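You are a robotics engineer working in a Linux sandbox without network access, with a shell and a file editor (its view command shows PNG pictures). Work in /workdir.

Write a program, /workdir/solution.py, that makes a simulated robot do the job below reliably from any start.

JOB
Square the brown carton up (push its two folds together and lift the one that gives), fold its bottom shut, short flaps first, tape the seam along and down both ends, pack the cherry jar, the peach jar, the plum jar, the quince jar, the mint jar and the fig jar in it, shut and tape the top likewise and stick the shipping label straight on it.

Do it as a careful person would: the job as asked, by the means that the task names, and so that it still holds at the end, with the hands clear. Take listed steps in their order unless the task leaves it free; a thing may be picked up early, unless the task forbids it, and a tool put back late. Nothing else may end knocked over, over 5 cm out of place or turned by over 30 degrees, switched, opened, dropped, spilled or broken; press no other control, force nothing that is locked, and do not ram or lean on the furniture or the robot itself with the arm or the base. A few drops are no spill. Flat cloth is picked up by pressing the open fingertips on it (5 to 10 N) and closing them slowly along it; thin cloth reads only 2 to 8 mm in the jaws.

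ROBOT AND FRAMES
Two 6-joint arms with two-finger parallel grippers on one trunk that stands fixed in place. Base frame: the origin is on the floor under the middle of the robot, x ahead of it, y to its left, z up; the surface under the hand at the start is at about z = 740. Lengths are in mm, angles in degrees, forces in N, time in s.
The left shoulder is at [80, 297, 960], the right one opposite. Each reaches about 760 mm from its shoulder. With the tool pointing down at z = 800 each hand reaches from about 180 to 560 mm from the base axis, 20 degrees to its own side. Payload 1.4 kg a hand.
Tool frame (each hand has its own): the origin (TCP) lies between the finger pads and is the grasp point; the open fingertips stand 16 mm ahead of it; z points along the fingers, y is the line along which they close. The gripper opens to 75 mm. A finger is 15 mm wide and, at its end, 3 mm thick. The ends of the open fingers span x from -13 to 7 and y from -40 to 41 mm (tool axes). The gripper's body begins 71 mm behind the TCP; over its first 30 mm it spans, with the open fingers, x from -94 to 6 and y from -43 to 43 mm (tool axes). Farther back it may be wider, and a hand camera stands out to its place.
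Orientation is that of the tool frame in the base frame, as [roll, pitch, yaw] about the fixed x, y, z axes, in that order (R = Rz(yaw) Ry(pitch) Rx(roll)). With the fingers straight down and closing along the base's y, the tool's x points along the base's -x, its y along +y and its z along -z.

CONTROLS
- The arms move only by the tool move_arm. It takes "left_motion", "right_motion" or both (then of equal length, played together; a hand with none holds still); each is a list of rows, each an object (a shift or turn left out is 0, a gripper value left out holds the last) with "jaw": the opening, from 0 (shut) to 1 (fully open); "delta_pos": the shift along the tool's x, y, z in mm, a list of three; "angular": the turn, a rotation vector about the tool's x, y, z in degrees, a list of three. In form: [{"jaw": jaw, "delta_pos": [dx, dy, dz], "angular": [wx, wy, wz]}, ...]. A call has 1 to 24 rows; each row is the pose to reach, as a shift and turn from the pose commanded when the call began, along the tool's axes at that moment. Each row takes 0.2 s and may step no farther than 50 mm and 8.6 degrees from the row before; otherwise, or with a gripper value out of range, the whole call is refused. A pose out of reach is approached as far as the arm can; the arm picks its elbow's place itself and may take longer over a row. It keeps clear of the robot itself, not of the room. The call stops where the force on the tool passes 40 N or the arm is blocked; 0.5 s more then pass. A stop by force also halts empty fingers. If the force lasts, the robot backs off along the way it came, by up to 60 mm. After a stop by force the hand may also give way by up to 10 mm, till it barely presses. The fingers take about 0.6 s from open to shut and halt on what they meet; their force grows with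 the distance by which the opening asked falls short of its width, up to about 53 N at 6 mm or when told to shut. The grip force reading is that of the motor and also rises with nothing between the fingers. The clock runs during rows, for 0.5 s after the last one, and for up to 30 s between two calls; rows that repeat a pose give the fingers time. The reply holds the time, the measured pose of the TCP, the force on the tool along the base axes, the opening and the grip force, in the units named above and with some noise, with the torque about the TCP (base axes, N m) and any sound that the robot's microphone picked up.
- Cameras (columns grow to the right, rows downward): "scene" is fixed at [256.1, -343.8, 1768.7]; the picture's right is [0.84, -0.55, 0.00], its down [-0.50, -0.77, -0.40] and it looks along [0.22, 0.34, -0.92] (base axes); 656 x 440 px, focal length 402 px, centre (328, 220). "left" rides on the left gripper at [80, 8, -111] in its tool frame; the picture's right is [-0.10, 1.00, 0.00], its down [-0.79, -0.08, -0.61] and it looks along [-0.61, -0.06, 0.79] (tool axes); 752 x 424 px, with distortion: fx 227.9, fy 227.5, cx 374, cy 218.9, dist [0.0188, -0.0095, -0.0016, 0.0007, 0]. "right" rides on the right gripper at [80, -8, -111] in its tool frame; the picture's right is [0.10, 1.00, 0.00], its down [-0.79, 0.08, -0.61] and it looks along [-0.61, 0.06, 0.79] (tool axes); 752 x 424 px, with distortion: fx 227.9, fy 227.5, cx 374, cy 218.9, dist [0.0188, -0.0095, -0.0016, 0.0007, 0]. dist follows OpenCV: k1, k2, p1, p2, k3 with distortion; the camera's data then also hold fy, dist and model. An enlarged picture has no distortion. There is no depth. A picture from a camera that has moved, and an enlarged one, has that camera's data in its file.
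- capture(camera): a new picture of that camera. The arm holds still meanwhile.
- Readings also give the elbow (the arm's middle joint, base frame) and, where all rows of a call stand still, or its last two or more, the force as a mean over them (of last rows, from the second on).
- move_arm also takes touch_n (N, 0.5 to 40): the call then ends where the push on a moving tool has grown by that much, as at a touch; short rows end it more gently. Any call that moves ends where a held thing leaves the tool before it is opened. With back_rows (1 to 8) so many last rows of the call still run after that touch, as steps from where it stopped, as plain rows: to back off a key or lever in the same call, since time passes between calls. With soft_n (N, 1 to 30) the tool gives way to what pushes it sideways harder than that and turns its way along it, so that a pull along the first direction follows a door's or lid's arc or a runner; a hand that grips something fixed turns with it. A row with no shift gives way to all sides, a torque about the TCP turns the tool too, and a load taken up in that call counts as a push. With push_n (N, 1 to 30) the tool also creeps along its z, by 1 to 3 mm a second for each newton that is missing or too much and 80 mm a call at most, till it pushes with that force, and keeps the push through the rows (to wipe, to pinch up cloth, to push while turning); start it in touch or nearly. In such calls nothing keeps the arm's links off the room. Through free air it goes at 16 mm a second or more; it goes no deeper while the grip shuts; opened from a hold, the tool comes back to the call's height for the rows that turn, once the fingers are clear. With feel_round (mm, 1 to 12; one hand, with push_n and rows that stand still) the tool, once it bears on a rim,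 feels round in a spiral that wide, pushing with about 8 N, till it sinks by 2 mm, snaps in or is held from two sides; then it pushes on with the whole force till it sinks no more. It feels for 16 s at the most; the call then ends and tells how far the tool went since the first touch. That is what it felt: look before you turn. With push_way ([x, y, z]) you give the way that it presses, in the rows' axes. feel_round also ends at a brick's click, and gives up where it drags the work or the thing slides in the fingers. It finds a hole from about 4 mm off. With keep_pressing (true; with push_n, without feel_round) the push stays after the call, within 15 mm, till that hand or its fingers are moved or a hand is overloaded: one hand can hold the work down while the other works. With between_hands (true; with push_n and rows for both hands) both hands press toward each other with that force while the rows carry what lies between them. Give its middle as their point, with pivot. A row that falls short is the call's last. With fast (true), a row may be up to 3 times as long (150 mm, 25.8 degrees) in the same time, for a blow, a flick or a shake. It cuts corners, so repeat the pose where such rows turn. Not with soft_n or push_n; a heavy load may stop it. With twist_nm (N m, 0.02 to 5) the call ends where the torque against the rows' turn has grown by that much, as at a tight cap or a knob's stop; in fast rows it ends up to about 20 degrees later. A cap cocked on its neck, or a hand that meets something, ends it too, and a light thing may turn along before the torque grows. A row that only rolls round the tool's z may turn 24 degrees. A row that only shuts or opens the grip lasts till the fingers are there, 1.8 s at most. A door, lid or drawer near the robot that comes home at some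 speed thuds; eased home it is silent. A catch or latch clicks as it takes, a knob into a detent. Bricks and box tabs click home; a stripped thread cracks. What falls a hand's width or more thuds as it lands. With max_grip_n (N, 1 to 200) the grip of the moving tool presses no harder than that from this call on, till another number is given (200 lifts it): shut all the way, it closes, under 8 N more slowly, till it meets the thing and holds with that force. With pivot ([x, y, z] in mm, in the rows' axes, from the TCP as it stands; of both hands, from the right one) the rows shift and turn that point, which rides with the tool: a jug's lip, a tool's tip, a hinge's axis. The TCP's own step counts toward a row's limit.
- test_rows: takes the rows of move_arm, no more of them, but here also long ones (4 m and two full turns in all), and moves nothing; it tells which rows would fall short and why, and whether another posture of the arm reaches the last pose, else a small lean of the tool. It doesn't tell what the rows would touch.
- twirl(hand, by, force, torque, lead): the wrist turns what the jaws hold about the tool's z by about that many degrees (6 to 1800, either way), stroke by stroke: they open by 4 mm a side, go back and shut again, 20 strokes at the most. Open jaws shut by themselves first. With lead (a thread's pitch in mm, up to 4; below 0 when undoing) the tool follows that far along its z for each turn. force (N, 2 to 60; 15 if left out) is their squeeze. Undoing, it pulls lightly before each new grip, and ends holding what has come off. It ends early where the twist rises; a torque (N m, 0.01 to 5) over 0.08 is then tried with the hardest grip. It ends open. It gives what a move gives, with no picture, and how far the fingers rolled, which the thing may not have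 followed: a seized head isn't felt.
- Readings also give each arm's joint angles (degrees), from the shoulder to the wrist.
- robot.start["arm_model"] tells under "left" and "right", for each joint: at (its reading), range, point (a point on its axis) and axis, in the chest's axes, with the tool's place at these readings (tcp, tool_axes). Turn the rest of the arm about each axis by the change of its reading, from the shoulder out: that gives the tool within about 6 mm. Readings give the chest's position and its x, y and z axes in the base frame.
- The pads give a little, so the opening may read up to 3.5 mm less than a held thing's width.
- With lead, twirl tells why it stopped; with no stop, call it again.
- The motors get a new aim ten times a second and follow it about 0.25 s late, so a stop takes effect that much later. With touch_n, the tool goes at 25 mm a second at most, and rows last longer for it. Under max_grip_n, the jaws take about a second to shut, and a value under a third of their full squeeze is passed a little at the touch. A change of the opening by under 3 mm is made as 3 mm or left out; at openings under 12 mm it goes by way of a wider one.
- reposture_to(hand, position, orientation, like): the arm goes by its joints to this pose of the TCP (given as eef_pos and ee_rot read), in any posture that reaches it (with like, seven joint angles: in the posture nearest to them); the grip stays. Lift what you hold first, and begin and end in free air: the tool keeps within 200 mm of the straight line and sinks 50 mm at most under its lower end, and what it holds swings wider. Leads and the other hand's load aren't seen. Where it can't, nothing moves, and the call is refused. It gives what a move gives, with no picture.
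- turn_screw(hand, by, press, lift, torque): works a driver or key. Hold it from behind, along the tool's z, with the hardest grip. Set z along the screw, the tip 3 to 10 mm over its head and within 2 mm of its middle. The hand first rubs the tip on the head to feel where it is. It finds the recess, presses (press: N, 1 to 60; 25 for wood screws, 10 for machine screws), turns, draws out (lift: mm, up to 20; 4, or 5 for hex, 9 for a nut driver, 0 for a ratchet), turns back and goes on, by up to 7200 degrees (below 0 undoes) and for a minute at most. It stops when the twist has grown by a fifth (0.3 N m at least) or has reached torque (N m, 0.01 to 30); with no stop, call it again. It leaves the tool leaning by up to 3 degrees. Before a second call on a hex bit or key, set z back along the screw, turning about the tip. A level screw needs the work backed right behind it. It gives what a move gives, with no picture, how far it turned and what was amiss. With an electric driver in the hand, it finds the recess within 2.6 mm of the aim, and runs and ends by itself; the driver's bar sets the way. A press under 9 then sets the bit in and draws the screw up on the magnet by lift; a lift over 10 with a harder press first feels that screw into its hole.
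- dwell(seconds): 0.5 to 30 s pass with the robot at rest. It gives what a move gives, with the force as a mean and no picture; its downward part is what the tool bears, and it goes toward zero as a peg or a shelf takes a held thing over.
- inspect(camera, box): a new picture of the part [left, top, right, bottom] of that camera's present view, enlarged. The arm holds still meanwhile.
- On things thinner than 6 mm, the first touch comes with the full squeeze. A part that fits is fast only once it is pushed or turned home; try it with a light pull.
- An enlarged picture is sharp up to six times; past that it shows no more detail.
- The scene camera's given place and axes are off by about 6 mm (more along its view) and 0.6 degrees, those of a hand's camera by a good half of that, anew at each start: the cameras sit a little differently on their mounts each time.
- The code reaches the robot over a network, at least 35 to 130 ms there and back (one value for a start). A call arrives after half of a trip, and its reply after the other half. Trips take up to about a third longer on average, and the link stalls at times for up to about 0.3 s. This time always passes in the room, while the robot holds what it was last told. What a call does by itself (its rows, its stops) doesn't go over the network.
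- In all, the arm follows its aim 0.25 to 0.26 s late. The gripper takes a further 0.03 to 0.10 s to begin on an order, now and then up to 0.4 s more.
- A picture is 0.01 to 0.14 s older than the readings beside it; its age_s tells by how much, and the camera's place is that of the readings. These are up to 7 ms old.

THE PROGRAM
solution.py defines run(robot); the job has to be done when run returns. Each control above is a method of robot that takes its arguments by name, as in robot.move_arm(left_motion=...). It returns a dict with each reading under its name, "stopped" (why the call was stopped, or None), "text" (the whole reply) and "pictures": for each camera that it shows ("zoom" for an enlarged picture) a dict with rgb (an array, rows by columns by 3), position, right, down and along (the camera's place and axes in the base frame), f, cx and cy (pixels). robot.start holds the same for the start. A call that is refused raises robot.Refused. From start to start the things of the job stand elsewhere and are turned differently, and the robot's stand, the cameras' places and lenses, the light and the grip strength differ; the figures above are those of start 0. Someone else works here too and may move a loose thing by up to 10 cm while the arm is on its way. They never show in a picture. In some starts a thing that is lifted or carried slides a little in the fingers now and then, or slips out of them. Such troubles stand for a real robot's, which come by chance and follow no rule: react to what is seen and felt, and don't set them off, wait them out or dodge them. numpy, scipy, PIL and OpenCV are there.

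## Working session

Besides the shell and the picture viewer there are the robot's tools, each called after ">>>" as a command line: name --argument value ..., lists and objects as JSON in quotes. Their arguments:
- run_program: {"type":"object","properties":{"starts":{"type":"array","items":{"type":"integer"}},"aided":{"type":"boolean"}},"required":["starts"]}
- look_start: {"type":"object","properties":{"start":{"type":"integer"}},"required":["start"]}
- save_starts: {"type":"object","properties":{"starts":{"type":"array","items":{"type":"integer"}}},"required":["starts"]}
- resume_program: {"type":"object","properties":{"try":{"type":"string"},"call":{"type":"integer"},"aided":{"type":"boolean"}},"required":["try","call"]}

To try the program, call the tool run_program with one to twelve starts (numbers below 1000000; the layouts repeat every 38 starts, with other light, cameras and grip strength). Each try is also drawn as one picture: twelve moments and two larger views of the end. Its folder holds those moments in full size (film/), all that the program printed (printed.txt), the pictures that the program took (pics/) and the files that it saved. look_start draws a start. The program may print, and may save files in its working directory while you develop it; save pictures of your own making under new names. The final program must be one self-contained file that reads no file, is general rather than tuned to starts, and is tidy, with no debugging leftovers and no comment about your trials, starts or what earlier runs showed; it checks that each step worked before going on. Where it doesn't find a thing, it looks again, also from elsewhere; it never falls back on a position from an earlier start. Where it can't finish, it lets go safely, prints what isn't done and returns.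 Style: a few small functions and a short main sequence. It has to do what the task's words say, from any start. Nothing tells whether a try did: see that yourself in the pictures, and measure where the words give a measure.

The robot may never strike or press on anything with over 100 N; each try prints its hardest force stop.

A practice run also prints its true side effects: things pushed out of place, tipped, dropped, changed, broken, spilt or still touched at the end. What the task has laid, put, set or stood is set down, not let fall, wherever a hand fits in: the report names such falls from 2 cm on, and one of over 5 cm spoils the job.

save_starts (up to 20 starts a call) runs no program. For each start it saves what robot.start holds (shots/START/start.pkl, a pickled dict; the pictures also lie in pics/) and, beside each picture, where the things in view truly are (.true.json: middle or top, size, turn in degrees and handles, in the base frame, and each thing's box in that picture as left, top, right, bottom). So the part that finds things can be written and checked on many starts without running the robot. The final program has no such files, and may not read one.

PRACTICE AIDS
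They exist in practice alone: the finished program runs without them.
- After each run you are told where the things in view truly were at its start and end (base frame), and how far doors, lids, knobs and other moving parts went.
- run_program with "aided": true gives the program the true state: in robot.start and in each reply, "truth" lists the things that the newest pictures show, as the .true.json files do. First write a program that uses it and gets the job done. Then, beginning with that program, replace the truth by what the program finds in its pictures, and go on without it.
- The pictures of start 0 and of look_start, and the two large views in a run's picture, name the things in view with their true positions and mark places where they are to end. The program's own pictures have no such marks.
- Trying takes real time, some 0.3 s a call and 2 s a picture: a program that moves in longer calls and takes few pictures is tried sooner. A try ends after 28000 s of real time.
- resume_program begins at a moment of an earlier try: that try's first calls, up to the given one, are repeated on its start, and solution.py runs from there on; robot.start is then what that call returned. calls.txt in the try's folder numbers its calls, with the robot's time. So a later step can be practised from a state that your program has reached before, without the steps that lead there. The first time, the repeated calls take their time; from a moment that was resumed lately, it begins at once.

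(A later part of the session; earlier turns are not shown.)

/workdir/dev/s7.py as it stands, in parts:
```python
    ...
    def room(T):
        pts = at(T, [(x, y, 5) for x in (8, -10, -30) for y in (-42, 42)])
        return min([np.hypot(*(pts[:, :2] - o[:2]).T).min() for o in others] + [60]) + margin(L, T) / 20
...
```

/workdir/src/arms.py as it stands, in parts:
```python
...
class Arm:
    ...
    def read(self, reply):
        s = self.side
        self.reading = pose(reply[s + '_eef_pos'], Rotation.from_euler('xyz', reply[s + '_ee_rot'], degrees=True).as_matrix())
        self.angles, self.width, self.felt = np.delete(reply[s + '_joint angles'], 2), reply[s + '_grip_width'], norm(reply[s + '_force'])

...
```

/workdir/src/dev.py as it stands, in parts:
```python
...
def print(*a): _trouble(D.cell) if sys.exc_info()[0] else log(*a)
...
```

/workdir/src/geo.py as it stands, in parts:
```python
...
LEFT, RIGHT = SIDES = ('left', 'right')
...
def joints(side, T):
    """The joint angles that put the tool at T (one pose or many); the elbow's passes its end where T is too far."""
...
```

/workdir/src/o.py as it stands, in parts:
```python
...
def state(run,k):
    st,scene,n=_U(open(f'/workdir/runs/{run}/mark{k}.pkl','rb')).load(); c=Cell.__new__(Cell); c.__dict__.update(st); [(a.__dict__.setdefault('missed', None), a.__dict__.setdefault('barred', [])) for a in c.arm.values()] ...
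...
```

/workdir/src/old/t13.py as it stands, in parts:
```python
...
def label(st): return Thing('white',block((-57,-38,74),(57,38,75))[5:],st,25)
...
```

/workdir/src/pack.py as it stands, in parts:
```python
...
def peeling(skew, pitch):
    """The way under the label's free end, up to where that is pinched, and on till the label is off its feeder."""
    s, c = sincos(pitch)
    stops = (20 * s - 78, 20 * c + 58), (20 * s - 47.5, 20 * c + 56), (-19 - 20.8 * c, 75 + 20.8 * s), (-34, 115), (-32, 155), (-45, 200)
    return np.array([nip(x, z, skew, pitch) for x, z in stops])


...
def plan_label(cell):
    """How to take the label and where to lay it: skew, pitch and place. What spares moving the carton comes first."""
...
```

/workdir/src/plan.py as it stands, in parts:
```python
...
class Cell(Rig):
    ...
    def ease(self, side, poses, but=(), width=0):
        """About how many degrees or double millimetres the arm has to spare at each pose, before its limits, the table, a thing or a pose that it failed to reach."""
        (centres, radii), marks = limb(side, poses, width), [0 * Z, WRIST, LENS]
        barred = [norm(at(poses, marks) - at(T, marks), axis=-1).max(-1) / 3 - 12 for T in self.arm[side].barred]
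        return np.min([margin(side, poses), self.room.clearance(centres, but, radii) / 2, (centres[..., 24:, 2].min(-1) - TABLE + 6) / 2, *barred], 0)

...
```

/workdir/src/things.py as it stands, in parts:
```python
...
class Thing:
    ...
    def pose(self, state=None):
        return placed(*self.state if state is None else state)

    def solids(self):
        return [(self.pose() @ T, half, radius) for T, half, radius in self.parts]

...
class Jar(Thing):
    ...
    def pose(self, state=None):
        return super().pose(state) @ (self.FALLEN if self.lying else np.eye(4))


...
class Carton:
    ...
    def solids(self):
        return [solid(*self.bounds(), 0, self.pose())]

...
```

```bash
cd /workdir/src; cat room.py things.py
```

```text
# ---------------------------------------------------------------- the room

def likeliest(views, thing, shifts, offsets):
    """The state among these shifts that lays the thing's rim best on the views, and how well it does."""
    borne, shown = contrast(views, thing, moves_about(vec(*thing.state[:2], 0), shifts * (1, 1, 0), shifts * Z), offsets)
    score = borne / (shown + shown.max() / 8 + 1)
    return thing.state + shifts[score.argmax()], score.max()


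def pinpoint(views, thing):
    """Fits the thing, whose state is nearly right, to the views that show it well. Returns the best support."""
    n, best = len(thing.state), 0.0
    doubt = np.diag(np.r_[thing.spread(), np.zeros(48)] ** 2)
    for view in views:
        x, after, support = refine(view, thing, doubt)
        if support > 0.5:
            thing.state, doubt = thing.state + x[:n], after
        best = max(best, support)
    return best


def spotted(views, thing, bounds, steps, offsets):
    """The thing where the views show it within these bounds, or None."""
    thing.state, score = likeliest(views, thing, spread(bounds, steps), offsets)
    return thing if score > 0.28 and pinpoint(views, thing) > 0.7 else None


def spotted_gun(views):
    hub, _ = likeliest(views, Hub((450, 0, 0)), spread((320, 700, 0), (8, 8, 1)), (6, 10))
    return spotted(views, Gun(hub), (8, 8, 180), (4, 4, 2), (5, 9))


def refind(views, thing, wide=False):
    """Fits a known thing anew, where it was, moved off by a hand's width or, if wide, more. Returns its support, or 0 if it is not seen."""
    before, fits = thing.state, []
    for radius, swing, step in ((12, 6, 4), (120, thing.swing, 8), (240, 90, 13))[:2 + wide]:
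        thing.state = before + np.r_[search(views, thing, radius, swing, step), np.zeros(len(before) - 3)]
        fits.append((pinpoint(views, thing), thing.state))
        if fits[-1][0] > 0.8:
            break
    support, thing.state = max(fits + [(0.6, before)], key=lambda fit: fit[0])
    return support * (support > 0.6)


def lid_scores(views, spots, T=placed(0, 0, 0)):
    """How much the views show the pale lid and golden rim of a jar with pose T, moved to each spot."""
    ring, tops = disc(0, 0, 0, 1) @ T[:3, :3].T, np.pad(spots, ((0, 0), (0, 1))) + at(T, LID * Z)
    borne = shown = 0
    for view in views:
        ray = view.camera()[:3, 3] - tops
        (inner, seen), (rim, also) = [view.sample(view.rgb, tops[:, None] + r * ring) for r in (11, 21)]
        signs = np.clip([(inner[..., 2] - rim[..., 2]) / (inner[..., 2] + rim[..., 2] + 20) / 0.18,
                         (rim[..., 0] - rim[..., 2]) / (rim.sum(-1) + 20) / 0.1 + 0.9,
                         (inner.min(-1) / (inner.max(-1) + 20) - 0.4) / 0.12], -1, 1).min(0)
        weight = (500 * np.maximum(ray @ T[:3, 2], 0) / norm(ray, axis=1) ** 2) ** 2 * (seen & also).all(1)
        borne, shown = borne + weight * (signs.mean(1) - 0.7 * signs.std(1)), shown + weight
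    return borne / (shown + 0.5)


def body_scores(views, spots, yaws):
    """How much the views show the outline of a jar that lies at each of these yaws and spots."""
    centres = np.column_stack([spots, np.full(len(spots), TABLE + 25)])
    s, c = np.array(sincos(np.r_[0, 0, 0, 180, 180, 180, 30:151:30, 210:331:30]))[..., None]
    along, (borne, shown) = np.r_[[-0.6, 0, 0.6] * 2, [1] * 5, [-1] * 5], np.zeros((2, len(yaws), len(spots)))
    for view in views:
        ray, image = (view.camera()[:3, 3] - centres)[:, None], tint(view, 'jar')
        for k, axis in enumerate(rot(Z, yaw) @ X for yaw in yaws):
            aside = unit(np.cross(ray, axis))
            rim = c * aside + s * np.sign(ray @ axis)[..., None] * np.cross(aside, axis)
            (inner, seen), (outer, also) = [view.sample(image, centres[:, None] + r * rim + h * np.outer(along, axis)) for r, h in ((20, 26), (29, 35))]
            borne[k] += (seen * also * (inner - outer)).sum(1) / 2
            shown[k] += (seen * also).sum(1)
    return borne / (shown + 4)


def lid_end(views, state):
    """How much the views bear out that a jar which lies here has its lid toward this yaw."""
    T, band = placed(*state) @ Jar.FALLEN, disc(0, 0, 55, 23, 24)[8:17]
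    gold = np.mean([np.prod(view.sample(tint(view, 'gold'), at(T, band)), 0) for view in views])
    return gold + lid_scores(views, spread((6, 6), (2, 2)), T).max()


class Room:
    """The table and what is known to stand on it."""
    SPOTS = grid(np.arange(150, 850, 5), np.arange(-700, 700, 5))

    def __init__(self):
        self.carton = self.gun = self.gun_home = self.gun_park = self.label = self.board = self.rim = None
        self.jars, self.packed, self.lifted, self.kept = [], [], [], []

    def things(self):
        return [thing for thing in (self.carton, self.gun, self.label, self.board, *self.jars) if thing and thing not in self.lifted]

    def clearance(self, points, but=(), radii=0):
        """How far each set of points, or balls, keeps from all things but these."""
        return np.min([(distance(points, *part) - radii).min(-1) for thing in self.things() if thing not in but for part in thing.solids()], 0)

    def inland(self, points):
        """How far each point lies inside the table's edge."""
        along = unit(np.roll(self.rim, -1, 0) - self.rim)
        d = points[..., None, :2] - self.rim
        return (along[:, 0] * d[..., 1] - along[:, 1] * d[..., 0]).min(-1)

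    def vacant(self, points):
        """How far each point lies inside the table's edge and off what is kept free."""
        return np.min([self.inland(points), *[distance(points, *part) - 40 for part in self.kept]], 0)

    def find_table(self, views):
        """Its top shows in most views of a spot, or in some of them where things stand in the way."""
        samples = [view.sample(tint(view, 'teal'), np.column_stack([self.SPOTS, np.full(len(self.SPOTS), TABLE)])) for view in views]
        share = sum((shade > 0) & seen for shade, seen in samples) / np.maximum(sum(seen for _, seen in samples), 1)
        plain, shaded = [cv2.morphologyEx(np.uint8(share > least).reshape(140, -1), cv2.MORPH_OPEN, np.ones((k, k))) for least, k in ((0.75, 5), (0.3, 9))]
        top = plain | cv2.erode(shaded, np.ones((5, 5)))
        self.rim = cv2.approxPolyDP(cv2.convexHull(self.SPOTS[top.ravel() > 0].astype('f4')), 5, True)[:, 0].astype(float)

    def find_fixtures(self, views):
        """Looks for those of the gun, the label and the sheet that are not yet found."""
        self.board = self.board or spotted(views, Board((680, 0, 0)), (220, 300, 40), (14, 20, 5), (12, 25))
        self.label = self.label or spotted(views, Label((550, 0, 0)), (290, 640, 60), (13, 13, 15), (7, 14))
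        self.gun = self.gun or spotted_gun(views)

    def free(self, spots, but):
        """Those of the spots at which a jar has room."""
        return spots[(self.inland(spots) > 10) & (self.clearance(np.column_stack([spots, np.full(len(spots), TABLE + 10)])[:, None], but) > 15)]

    def likeliest_lid(self, views, spots, but=()):
        """The free one of these spots over which the views best show a lid, and how well they do."""
        spots = self.free(spots, but)
        if not len(spots):
            return None, 0
        spots = spots[lid_scores(views, spots).argmax()] + spread((5, 5), (1, 1))
        scores = lid_scores(views, spots)
        return spots[scores >= scores.max() - 0.1].mean(0), scores.max()

    def find_jars(self, views, count):
        while len(self.jars) < count:
            spot, score = self.likeliest_lid(views, self.SPOTS)
            if score < 0.22:
                break
            self.jars.append(Jar((*spot, 0)))

    def find_fallen(self, views, jar, radius, swing):
        """Finds a jar on its side within these bounds; returns whether the views show it."""
        state = jar.state
        for reach, step, turns in ((radius, 5, np.arange(-swing, swing, 10)), (5, 1, np.arange(-10, 11, 2))):
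            spots, yaws = np.vstack([state[:2], self.free(state[:2] + spread((reach, reach), (step, step)), [jar])]), state[2] + turns
            scores = body_scores(views, spots, yaws) - norm(spots - jar.state[:2], axis=1) / 1000
            yaw, spot = np.nonzero(scores >= scores.max() - 0.05 * (step == 1))
            state = vec(*spots[spot].mean(0), yaws[yaw].mean())
        if scores.max() > 0.3:
            jar.state, jar.lying = state, True
        return scores.max() > 0.3

    def renew(self, views, thing, hidden_stays=False):
        """Finds a known thing anew; returns whether the views show it. With hidden_stays, a jar whose place is hidden is not sought elsewhere."""
        if thing not in self.jars:
            return refind(views, thing)
        if thing.lying:
            return self.find_fallen(views, thing, 20, 15)
        for radius, least in ((12, 0.25), (140, 0.4)):
            spot, score = self.likeliest_lid(views, thing.state[:2] + spread((radius, radius), (3, 3)), [thing])
            if score > least:
                thing.state = vec(*spot, thing.state[2])
                return True
            if score > -0.05 and radius == 12 and hidden_stays:
                break
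        return False


# ---------------------------------------------------------------- the things

CARD, FLAP, LID = 3.5, 75.3, 61.0
BOX_SIDES = np.array([(0, 1, 3, 2), (4, 6, 7, 5), (0, 4, 5, 1), (2, 3, 7, 6), (0, 2, 6, 4), (1, 5, 7, 3)])
UNIT_BOX = grid((0, 1), (0, 1), (0, 1))


def disc(x, y, z, radius, count=12):
    s, c = np.multiply(sincos(np.arange(count) * 360 / count), radius / np.cos(np.pi / count))
    return np.column_stack([x + c, y + s, z + 0 * s])


def corners(low, high):
    return vec(*low) + UNIT_BOX * (vec(*high) - low)


def skin(low, high):
    """Points on the edges of a cuboid."""
    spots = grid(*[np.linspace(0, 1, 5)] * 3)
    return vec(*low) + spots[(spots % 1 == 0).sum(1) > 1] * (vec(*high) - low)


def solid(low, high, radius=0, T=np.eye(4)):
    """A cuboid, or one widened sideways by a radius: its pose, half size and that radius."""
    return T @ pose((vec(*low) + high) / 2), (vec(*high) - low) / 2, radius


def distance(points, T, half, radius):
    d = np.abs(at(inv(T), points)) - half
    side = norm(np.maximum(d[..., :2], 0), axis=-1) + np.minimum(d[..., :2].max(-1), 0) - radius
    return np.hypot(np.maximum(side, 0), np.maximum(d[..., 2], 0)) + np.minimum(np.maximum(side, d[..., 2]), 0)


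class Thing:
    """Something rigid on the table, known by its faces of one colour. Its state is x, y and yaw."""
    name = colour = shape = parts = None
    swing, fewest = 40, 25

    def __init__(self, state=(0, 0, 0)):
        self.state = vec(*state)

    def faces(self, state):
        return at(self.pose(state), np.array([np.pad(face, ((0, len(self.shape[0]) - len(face)), (0, 0)), 'edge') for face in self.shape], float))

    def pose(self, state=None):
        return placed(*self.state if state is None else state)

    def solids(self):
        return [(self.pose() @ T, half, radius) for T, half, radius in self.parts]

    def outline(self):
        """Points on its skin, in its own axes."""
        rings = [at(T, corners(-half, half)[:, None] + disc(0, 0, 0, radius)) for T, half, radius in self.parts]
        return np.unique(np.concatenate(rings).reshape(-1, 3).round(), axis=0)

    def spread(self):
        return vec(7, 7, self.swing / 10)


class Jar(Thing):
    """A jar. If it has been knocked over, its lid points along its yaw."""
    name, colour, moves, lying = 'jar', 'white', 0, False
    weight, centre, width, opening = 1.5, (0, 0, 30), 49, 68
    shape, parts = [disc(0, 0, LID, 19.7)], [solid((0, 0, 0), (0, 0, LID), 25)]
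    FALLEN = pose((-30, 0, 25), rot(Y, 90))

    def pose(self, state=None):
        return super().pose(state) @ (self.FALLEN if self.lying else np.eye(4))


class Hub(Thing):
    colour, swing, shape = 'red', 0, [disc(0, 0, 54, 37.4)]


class Gun(Thing):
    """The tape gun on its side: origin under the hub of the roll, x from the handle toward the roller."""
    name, colour, shape = 'tape gun', 'red', [*Hub.shape, *corners((-188, -37.3, 14.5), (-59.5, -16.7, 43))[BOX_SIDES]]
    weight, centre, width, opening = 4.5, (-2.5, -12, 29), 21.5, 55
    parts = [solid((0, 0, 0), (0, 0, 58), 52), solid((-188, -38, 10), (-50, -16, 43)), solid((40, -75, 0), (120, -20, 56))]


class HeldGun(Gun):
    """The gun in the jaws. Its state is how far it has slid along its own axes, and turned about the jaws."""
    shape, fewest = [disc(0, 0, 54, 38, 36)], 18

    def __init__(self, tool, grip):
        super().__init__((0, 0, 0, 0))
        self.tool, self.grip = tool, grip

    def pose(self, state=None):
        *slide, pitch = self.state if state is None else state
        return self.tool @ inv(self.grip) @ held(self.grip[:3, 3] + slide, rot(Y, pitch), self.grip[:3, 3])


class Label(Thing):
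    """The label on its feeder: x runs from its free end along it."""
    name, colour, shape = 'label', 'white', corners((-57, -38, 74), (57, 38, 75))[BOX_SIDES[5:]]
    parts = [solid((-34, -60, 0), (86, 60, 75)), solid((-57, -38, 70), (-30, 38, 76))]


class StuckLabel(Label):
    """The label on the top of the shut carton."""
    shape = Label.shape + 20.5 * Z


class Board(Thing):
    """The leaning sheet of instructions behind the work."""
    name, colour, shape = 'instruction sheet', 'white', [np.array([(0, 210, 0), (0, -210, 0), (135, -210, 265), (135, 210, 265)])]
    parts = [solid((0, -210, 0), (120, 210, 297), 0, pose((0, 0, 0), rot(Y, 27)))]


class Carton:
    """The carton. Its own axes: x along the seam, z along the tube. Walls and flaps count -y, +x, +y, -x.

    Its state is x, y, yaw, the walls' corner angle, and how far the four flaps at +z and the four at -z are bent in.
    """
    name, colour, swing, fewest = 'carton', 'card', 40, 40
    LYING = np.column_stack([Y, Z, X])

    def __init__(self, state=(0, 0, 0, 178, *[0] * 8)):
        self.state, self.axes, self.else_forms = vec(*state), self.LYING, []

    def slabs(self, state):
        """The corners of the twelve panels in the carton's own axes."""
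        s, c = sincos(state[3])
        slant, slabs = 75 * vec(c, s, 0), []
        folds = [-110 * X - slant, 110 * X - slant, 110 * X + slant, -110 * X + slant]
        for k, (a, b) in enumerate(zip(folds, folds[1:] + folds[:1])):
            along = unit(b - a)
            hinge, inset, out = (42, 2.8 * along, np.cross(along, Z)) if k % 2 else (46, 2 * along, np.cross(along, Z))
            slabs.append((a - hinge * Z, b - a, 2 * hinge * Z, CARD * out))
            for end, bend, first, last in ((1, state[4 + k], a + inset, b - inset), (-1, state[8 + k], b - inset, a + inset)):
                s, c = sincos(bend)
                thickness = CARD * (c * out + end * s * Z)
                slabs.append((first + end * hinge * Z + (CARD * out - thickness) / 2, last - first, FLAP * (end * c * Z - s * out), thickness))
        slabs = np.array(slabs)
        return slabs[:, :1] + UNIT_BOX @ slabs[:, 1:]

    def pose(self, state=None):
        """Where the carton's own axes lie as it rests on the table."""
        state = self.state if state is None else state
        return placed(*state[:3], TABLE - (self.slabs(state) @ self.axes[2]).min()) @ pose((0, 0, 0), self.axes)

    def faces(self, state):
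        slabs = self.slabs(state)[slice(3, 9) if self.state[3] > 172 else slice(12)]
        return at(self.pose(state), slabs[:, BOX_SIDES].reshape(-1, 4, 3))

    def bounds(self):
        points = self.slabs(self.state).reshape(-1, 3)
        return points.min(0), points.max(0)

    def solids(self):
        return [solid(*self.bounds(), 0, self.pose())]

    def spread(self):
        """How well its state is known before a fit; flaps that it rests on or that lie flat are taken as they are."""
        return vec(6, 6, 3, *[0] * 9) if self.state[3] > 172 else vec(6, 6, 3, 3, *[5] * 4, *[0] * 4)
```

```bash
cd /workdir/src; cat geo.py | sed -n 95,197p; cat o.py; cat y3.py
```

```text
def nudged(T, twist):
    return pose(T[:3, 3] + twist[:3], turn(twist[3:]) @ T[:3, :3])


def gap(A, B):
    """The shift and turn that take pose A to pose B."""
    return np.r_[B[:3, 3] - A[:3, 3], rotvec(B[:3, :3] @ A[:3, :3].T)]


def between(A, B, share):
    return nudged(A, share * gap(A, B))


def grid(*axes):
    return np.stack(np.meshgrid(*axes, indexing='ij'), -1).reshape(-1, len(axes)).astype(float)


# ---------------------------------------------------------------- the arms' build

LIMITS = np.array([[-148, 148], [-88, 118], [2, 175], [-88, 88], [2, 178], [-118, 118]], float)
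WRIST, LENS = vec(-44, 0, -166.3), vec(80, 0, -111)
STIFFNESS = vec(5.3, 4.6, 4.6, 0.29, 0.27, 0.18)
FRICTION = vec(0.06, 0.25, 0.15, 0.9, 0.85, 1.0)
BACKLASH = vec(0.16, 0.08, 0.05, 0.45, 0.43, 0.53)
# An arm's hidden faults: joint zeros, sag under gravity, mounting, link lengths, camera mount.
FAULT_MEAN = vec(0, 0, -.4, 0, .2, 0, .04, .07, .6, .35, *[0] * 5, -.5, -.8, 0, 0, 0, 1, 0, 0, 0)
FAULT_SPREAD = vec(.8, .8, 1, 2.2, 1.4, 2.8, .05, .12, .35, .3, 5, 4, 3, .3, .3, 1.6, 1.6, 1.5, 3.4, 2.6, 3.6, .35, .3, .3)


def chain(side, q):
    """Joint places, joint axes and the tool's pose at the six joint angles q."""
    s = SIGN[side]
    places = [vec(x, 300 * s, z) for x, z in ((60, 919), (80, 960), (80, 1224), (325, 1284), (325, 1210), (325, 1175))]
    T, P, A = np.eye(4), [], []
    for p, a, deg in zip(places, (-s * Z, Y, Y, Y, s * X, s * Z), q - vec(0, 0, 90, 90, 90, 0)):
        P.append(at(T, p))
        A.append(T[:3, :3] @ a)
        T = T @ held(p, turn(a * deg), p)
    return np.array(P), np.array(A), T @ pose((281, 300 * s, 1043.7), DOWN)


def joints(side, T):
    """The joint angles that put the tool at T (one pose or many); the elbow's passes its end where T is too far."""
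    s, R, upper, fore = SIGN[side], T[..., :3, :3], 264, np.hypot(245, 60)
    w = T[..., :3, 3] + R @ WRIST - SHOULDER[side]
    swing = np.arctan2(w[..., 1], w[..., 0])
    c, n = np.cos(swing), np.sin(swing)
    z, x, w = [(c * v[..., 0] + n * v[..., 1], c * v[..., 1] - n * v[..., 0], v[..., 2]) for v in (R[..., 2], R[..., 0], w)]
    pitch, lean = np.arctan2(-z[0], -z[2]), np.arcsin(np.clip(z[1], -1, 1))
    c, n = np.cos(pitch), np.sin(pitch)
    out, up = w[0] + 74 * n - 20, w[2] + 74 * c
    stretch = (out ** 2 + up ** 2 - upper ** 2 - fore ** 2) / (2 * upper * fore)
    bend = np.arccos(np.clip(stretch, -1, 0.997))
    shoulder = np.arctan2(out, up) - np.arctan2(fore * np.sin(bend), upper + fore * np.cos(bend))
    elbow = bend + np.arctan2(60, 245)
    roll = np.arctan2(-np.sin(lean) * (n * x[0] + c * x[2]) - np.cos(lean) * x[1], n * x[2] - c * x[0])
    wrist = wrapped(pitch - shoulder - elbow + np.pi, 2 * np.pi)
    return np.degrees(np.stack([-s * swing, shoulder, elbow - np.maximum(stretch - 0.997, 0), wrist, np.pi / 2 + s * lean, s * roll], -1))


def forearm(side, q):
    """Points along the middle of the forearm, from the elbow to the wrist."""
    q = q[..., None]
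    (s, c), upper, fore = sincos(-SIGN[side] * q[..., 0, :]), sincos(q[..., 1, :]), sincos(q[..., 1, :] + q[..., 2, :] - 13.8)
    out, up = [264 * a + b * np.linspace(0, 252, 6) for a, b in zip(upper, fore)]
    return np.stack([60 + c * (20 + out), 300 * SIGN[side] + s * (20 + out), 960 + up], -1)


def margin(side, T):
    """About how many degrees the arm has to spare at T, before a joint's end, full stretch, the trunk's plate and mast, or its own upper arm."""
    q = joints(side, T)
    ends = np.minimum(q - LIMITS[:, 0], LIMITS[:, 1] - q).min(-1)
    stretch = 516 * (1 - sincos((q[..., 2] - 13.8) / 2)[1]) + 3 * np.minimum(q[..., 2] - 18.2, 0)
    parts, fore = at(T, [(-21, 0, -75), WRIST, LENS + (5, 0, -16)]), forearm(side, q)
    x, y, z = np.moveaxis(np.concatenate([parts, fore[..., -1:, :]], -2), -1, 0)
    trunk = np.minimum(np.max([x - (228, 187, 187, 182), np.abs(y) - 470, z - (922, 975, 960, 970)], 0), np.hypot(x + 30, y) - 90).min(-1)
    upper = SHOULDER[side] + (fore[..., :1, :] - SHOULDER[side]) * np.linspace(0, 0.6, 4)[:, None]
    return np.min([ends, (stretch - 3) / 2.2, trunk / 3, (norm(upper - parts[..., 2:, :], axis=-1).min(-1) - 93) / 3], 0)


def faults(side, q):
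    """How each fault shifts and turns the tool (6 x 24); the first six are the joints' own turns."""
    P, A, T = chain(side, q)

    def spin(axis, centre):
        return np.r_[np.radians(np.cross(axis, T[:3, 3] - centre)), axis]

    def slide(axis):
        return np.r_[axis, 0, 0, 0]

    masses = [(1.45, (P[1] + P[2]) / 2), (1.0, (P[2] + P[3]) / 2), (0.45, 0.3 * P[3] + 0.7 * P[4]), (0.4, P[5]), (0.7, at(T, (-35, 0, -90)))]
    turns = [spin(a, c) for a, c in zip(A, P)]
    sags = [turns[j] * sum(A[j] @ np.cross(c - P[j], -0.00981 * m * Z) for m, c in masses[j - 1:]) for j in (1, 2, 3, 4)]
    mounting = [slide(a) for a in (X, Y, Z)] + [spin(a, P[0]) for a in (X, Y)]
    lengths = [slide(unit(P[j + 1] - P[j])) for j in (1, 2, 3)]
    camera = [slide(a) for a in T[:3, :3].T] + [spin(a, at(T, LENS)) for a in T[:3, :3].T]
    return np.array(turns + sags + mounting + lengths + camera).T


def gaze(target, azimuth, dip, spin=0, distance=380):
    """The tool's pose from which its camera sees the target clear of the fingers, looking along azimuth and down by dip."""
    R = rot(Z, azimuth) @ rot(Y, dip - 90) @ DOWN @ rot(Z, spin)
    return held(target - distance * R[:, 2], R @ rot(Y, 15), LENS)
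"""offline: from o import *; cell = state('060_start0', 3)"""
import pickle, io, glob, json, time, types
_P='geo arms sight things room plan survey fetch shift square fold tape pack main'.split()
exec(compile(''.join(open(f'/workdir/src/{p}.py').read() for p in _P),'sol','exec'))
np.set_printoptions(precision=1, suppress=True, linewidth=220)
class _U(pickle.Unpickler):
    def persistent_load(self, n): return globals()[n]
def state(run,k):
    st,scene,n=_U(open(f'/workdir/runs/{run}/mark{k}.pkl','rb')).load(); c=Cell.__new__(Cell); c.__dict__.update(st); [(a.__dict__.setdefault('missed', None), a.__dict__.setdefault('barred', [])) for a in c.arm.values()]; return c
def views_of(run,k=1):
    c=state(run,k); out=[]
    first={s:json.load(open(f'/workdir/runs/{run}/pics/000_{s}.json')) for s in SIDES}; c0=state(run,0)
    for f in sorted(glob.glob(f'/workdir/runs/{run}/pics/*.json'))[3:]:
        side=f[f.rindex('_')+1:-5]
        if side not in SIDES: continue
        p=json.load(open(f)); p['rgb']=cv2.imread(f[:-4]+'png')[:,:,::-1]; p={a:np.array(b) if isinstance(b,list) else b for a,b in p.items()}
        cam=lambda p: pose(p['position'],frame(vec(*p['along']),vec(*p['right'])))
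        a=c.arm[side]; a.reading=a.told=cam(p)@inv(inv(c0.arm[side].reading)@cam(first[side])); a.angles=joints(side,a.reading); a.width=0
        o=c.arm[OTHER[side]]; o.reading=o.told=REST[o.side]; o.angles=joints(o.side,o.reading)
        v=View(a,o,p); v.name=f[f.rindex('/')+1:-5]; out.append(v)
    return c,out
def mont(ims,cols,sc=1):
    ims=[cv2.resize(i,None,fx=sc,fy=sc,interpolation=cv2.INTER_AREA) for i in ims]
    while len(ims)%cols: ims.append(ims[0]*0)
    cv2.imwrite('/workdir/pics/a.png',np.vstack([np.hstack(ims[i:i+cols]) for i in range(0,len(ims),cols)]))
def bgr(v): return np.clip(v.rgb[:,:,::-1]*np.where(v.clear,1,.6)[...,None],0,255).astype(np.uint8)
def ortho(v,c,z,r=45,k=1.2):
    n=int(2*r*k); g=grid(np.linspace(r,-r,n),np.linspace(r,-r,n))+c[:2]; u,d=v.project(np.column_stack([g,np.full(len(g),z)]))
    return cv2.remap(bgr(v),u.reshape(n,n,2).astype('f4'),None,cv2.INTER_LINEAR)
def mkview(c,run,name):
    side=name.split('_')[1]; base=f'/workdir/runs/{run}/pics/{name}'
    p=json.load(open(base+'.json')); p['rgb']=cv2.imread(base+'.png')[:,:,::-1]; p={a:np.array(b) if isinstance(b,list) else b for a,b in p.items()}
    cam=lambda p: pose(p['position'],frame(vec(*p['along']),vec(*p['right'])))
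    root=run if glob.glob(f'/workdir/runs/{run}/mark0.pkl') else max(r[14:-10] for r in glob.glob('/workdir/runs/*_'+run.split('_')[1]+'/mark0.pkl') if r[14:17]<=run[:3])
    first=json.load(open(f'/workdir/runs/{root}/pics/000_{side}.json')); c0=state(root,0)
    a=c.arm[side]; a.reading=a.told=cam(p)@inv(inv(c0.arm[side].reading)@cam(first)); a.angles=joints(side,a.reading); a.width=0
    o=c.arm[OTHER[side]]; o.reading=o.told=REST[o.side]; o.angles=joints(o.side,o.reading)
    return View(a,o,p)
def drawn(v,things,crop=None):
    im=bgr(v)
    for t in things:
        o=Outline(v,t,t.state,7); u,z=v.project(o.points)
        for j in np.flatnonzero(o.shown&(z>20)): cv2.circle(im,tuple(np.clip(u[j],-9,2000).round().astype(int).tolist()),0,(0,255,0) if o.rim[j] else (255,255,0),-1)
    if crop:
        u=np.clip(v.project(vec(*things[0].state[:2],850))[0].astype(int),crop,(752-crop,424-crop)); im=im[u[1]-crop:u[1]+crop,u[0]-crop:u[0]+crop]
    return im

TRIES=1
def stick_label(cell):
    label = cell.room.label; A = cell.arm[RIGHT]
    refind([cell.look(RIGHT, at(label.pose(), (0, 0, 75)), 260)], label)
    for skew, pitch in ((15, 45), (-30, 45), (-30, 52), (-42, 48)):
        way = label.pose() @ peeling(skew, pitch); log('TRY', skew, pitch)
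        try:
            cell.travel(RIGHT, way[0], jaw=40)
            for k in (.25, .5, .75, 1, 1):
                cell.go(RIGHT, between(way[0], way[1], k), step=3)
                log(k, A.angles.round(), 'lag', A.lag().round(1), 'F', np.round(D.now['right_force']), 'off', A.behind().round())
            snap(f'a{skew}_{pitch}', vec(230, -380, 920), 170)
        except Trouble as t: log('T', str(t)[:90], A.angles)
        cell.go(RIGHT, way[0], raised(way[0], 80), step=5)
```

```bash
cd /workdir/src; grep -A5 TRY /workdir/runs/113_start50/log.txt | cut -c1-150; cat > /tmp/t1.py <<'E'
from o import *
seen=set()
for f in sorted(glob.glob('/workdir/runs/1*_start*/mark12.pkl'))[::-1]:
    run=f.split('/')[3]; lay=int(run.split('start')[1])%38
    if lay in seen: continue
    seen.add(lay)
    try: c=state(run,12)
    except Exception as e: print(run,e); continue
    c.room.kept=c.room.gun_home.solids()
    s,p,pl=plan_label(c); W=c.room.label.pose()@peeling(s,p)
    print(run,lay,c.room.label.state.round(),s,p,'elbow',joints(RIGHT,W)[:3,2].round(),'ease',c.ease(RIGHT,W,[c.room.label],40).min().round(1))
E
python3 -c "exec(open('/tmp/t1.py').read())"
```

```text
TRY 15 45
0.25 [-32 -4 172 -32 65 -100] lag [-0.1 0.5 -0.1 -0.6 0.4 0.6] F [-1 -1 -4] off [-2 -1 -2]
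0.5 [-32 -1 170 -33 65 -99] lag [0.3 -0.2 -0.2 -0.4 0.8 0.4] F [-4 1 3] off [1 1 1]
0.75 [-31 1 169 -34 66 -98] lag [0.1 -0.2 -0.2 -0.3 0.5 0.4] F [-4 1 4] off [0 1 1]
1 [-30 2 167 -34 66 -98] lag [0.1 -0.1 -0 -0.4 0.6 0.4] F [-5 1 4] off [-0 2 1]
1 [-30 2 167 -34 66 -98] lag [-0 -0.1 -0 -0.4 0.5 0.2] F [-2 -1 1] off [-1 1 0]
TRY -30 45
0.25 [-12 -1 171 -34 125 97] lag [-0.1 0.1 -0.1 -0.9 -0.6 -0.6] F [-4 2 4] off [1 3 -1]
0.5 [-12 1 169 -35 123 95] lag [0.2 0.2 -0.2 -0.6 -0.5 -0.3] F [-4 3 3] off [1 3 -0]
0.75 [-12 3 167 -35 123 95] lag [-0.2 0.2 0.2 -0.7 -0.8 -0.4] F [-3 2 3] off [-3 -0 -2]
1 [-12 4 166 -35 123 95] lag [-0.3 0.1 0.1 -0.8 -0.7 -0.7] F [-4 2 4] off [-2 -1 -1]
1 [-12 4 166 -35 123 95] lag [-0.3 0.1 0.1 -0.8 -0.7 -0.7] F [-3 2 3] off [-2 -1 -1]
TRY -30 52
0.25 [-12 -3 164 -18 122 96] lag [-0.2 0.3 -0.3 -0.6 -0.4 -0.8] F [-4 2 4] off [-1 -2 0]
0.5 [-13 -1 162 -19 122 95] lag [-0.1 -0.1 -0.1 -0.1 -0.4 -0.5] F [-4 3 2] off [-3 -1 1]
0.75 [-13 1 161 -20 122 95] lag [-0 -0 -0.2 0 -0.5 -0.5] F [-5 2 3] off [-3 -1 -0]
1 [-13 2 159 -20 122 95] lag [-0.3 0.2 -0.2 -0.2 -0.7 -0.7] F [-4 1 3] off [-3 -1 -2]
1 [-13 2 159 -20 122 95] lag [-0.3 0.2 -0.2 -0.2 -0.7 -0.7] F [-4 1 2] off [-3 -1 -2]
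TRY -42 48
0.25 [-1 5 161 -15 142 110] lag [-0.1 -0.2 -0.1 -0.5 -0.8 -0.6] F [-3 2 3] off [1 2 -1]
0.5 [-2 7 160 -16 140 110] lag [-0.4 -0.1 -0.3 -0.2 -1 -0.6] F [-3 1 4] off [-0 -1 1]
0.75 [-2 8 159 -17 140 108] lag [-0.2 -0.1 -0.1 -0.1 -0.8 -0.4] F [-4 1 3] off [-2 -1 0]
1 [-3 10 157 -18 140 108] lag [-0.3 0.2 0 -0.6 -0.8 -0.7] F [-4 1 3] off [-2 -1 -1]
1 [-3 10 157 -18 140 108] lag [-0.3 0.2 0 -0.6 -0.8 -0.7] F [-4 1 3] off [-2 -1 -1]
113_start50 12 [ 379. -438.  -19.] 15 45 elbow [173. 167. 166.] ease 1.6
112_start49 11 [ 394. -473.   -5.] -60 45 elbow [168. 161. 161.] ease 4.5
112_start48 10 [ 533. -481.   19.] -45 45 elbow [142. 136. 136.] ease 5.3
112_start47 9 [ 550. -399.   -7.] 30 30 elbow [145. 138. 138.] ease 11.2
112_start46 8 [ 556. -503.   -3.] -45 30 elbow [142. 135. 135.] ease 23.0
112_start44 6 [ 605. -419.    4.] -45 30 elbow [136. 128. 129.] ease 28.8
112_start43 5 [ 519. -458.    9.] -45 30 elbow [155. 148. 149.] ease 9.5
112_start42 4 [ 572. -478.    5.] -45 30 elbow [141. 134. 134.] ease 21.5
112_start41 3 [ 472. -476.   20.] -45 45 elbow [155. 150. 150.] ease 12.0
112_start40 2 [ 567. -454.  -27.] 30 30 elbow [144. 137. 137.] ease 15.3
109_start37 37 [ 505. -381.   -0.] -45 30 elbow [158. 151. 151.] ease 17.1
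109_start34 34 [ 700. -476.    5.] -45 30 elbow [108.  99.  99.] ease 22.7
109_start33 33 [ 566. -391.    0.] -45 30 elbow [144. 137. 137.] ease 22.9
109_start30 30 [ 553. -412.  -21.] 30 30 elbow [150. 142. 143.] ease 10.0
109_start29 29 [ 516. -389.    0.] -45 30 elbow [156. 149. 149.] ease 19.1
109_start28 28 [ 590. -396.   -4.] 30 30 elbow [135. 128. 128.] ease 11.0
109_start25 25 [ 482. -497.    4.] -45 45 elbow [153. 146. 146.] ease 19.3
109_start1 1 [ 535. -356.  -22.] 30 30 elbow [157. 150. 150.] ease 18.0
109_start0 0 [ 531. -451.    0.] -45 30 elbow [152. 144. 145.] ease 17.0
108_start7 7 [ 527. -469.   17.] -45 30 elbow [150. 145. 145.] ease 12.0
108_start36 36 [ 467. -391.   34.] -60 45 elbow [165. 161. 161.] ease 1.4
108_start27 27 [ 562. -422.   -0.] -45 30 elbow [145. 137. 138.] ease 25.6
108_start22 22 [ 418. -488.    0.] -60 45 elbow [165. 158. 159.] ease 6.6
108_start20 20 [ 379. -470.  -19.] -45 45 elbow [166. 160. 159.] ease 6.6
108_start19 19 [ 348. -541.   23.] -45 45 elbow [158. 158. 158.] ease -1.8
108_start15 15 [ 554. -475.   -3.] -45 30 elbow [144. 137. 137.] ease 23.4
103_start13 13 [ 582. -494.   37.] -45 30 elbow [124. 121. 122.] ease 12.0
```

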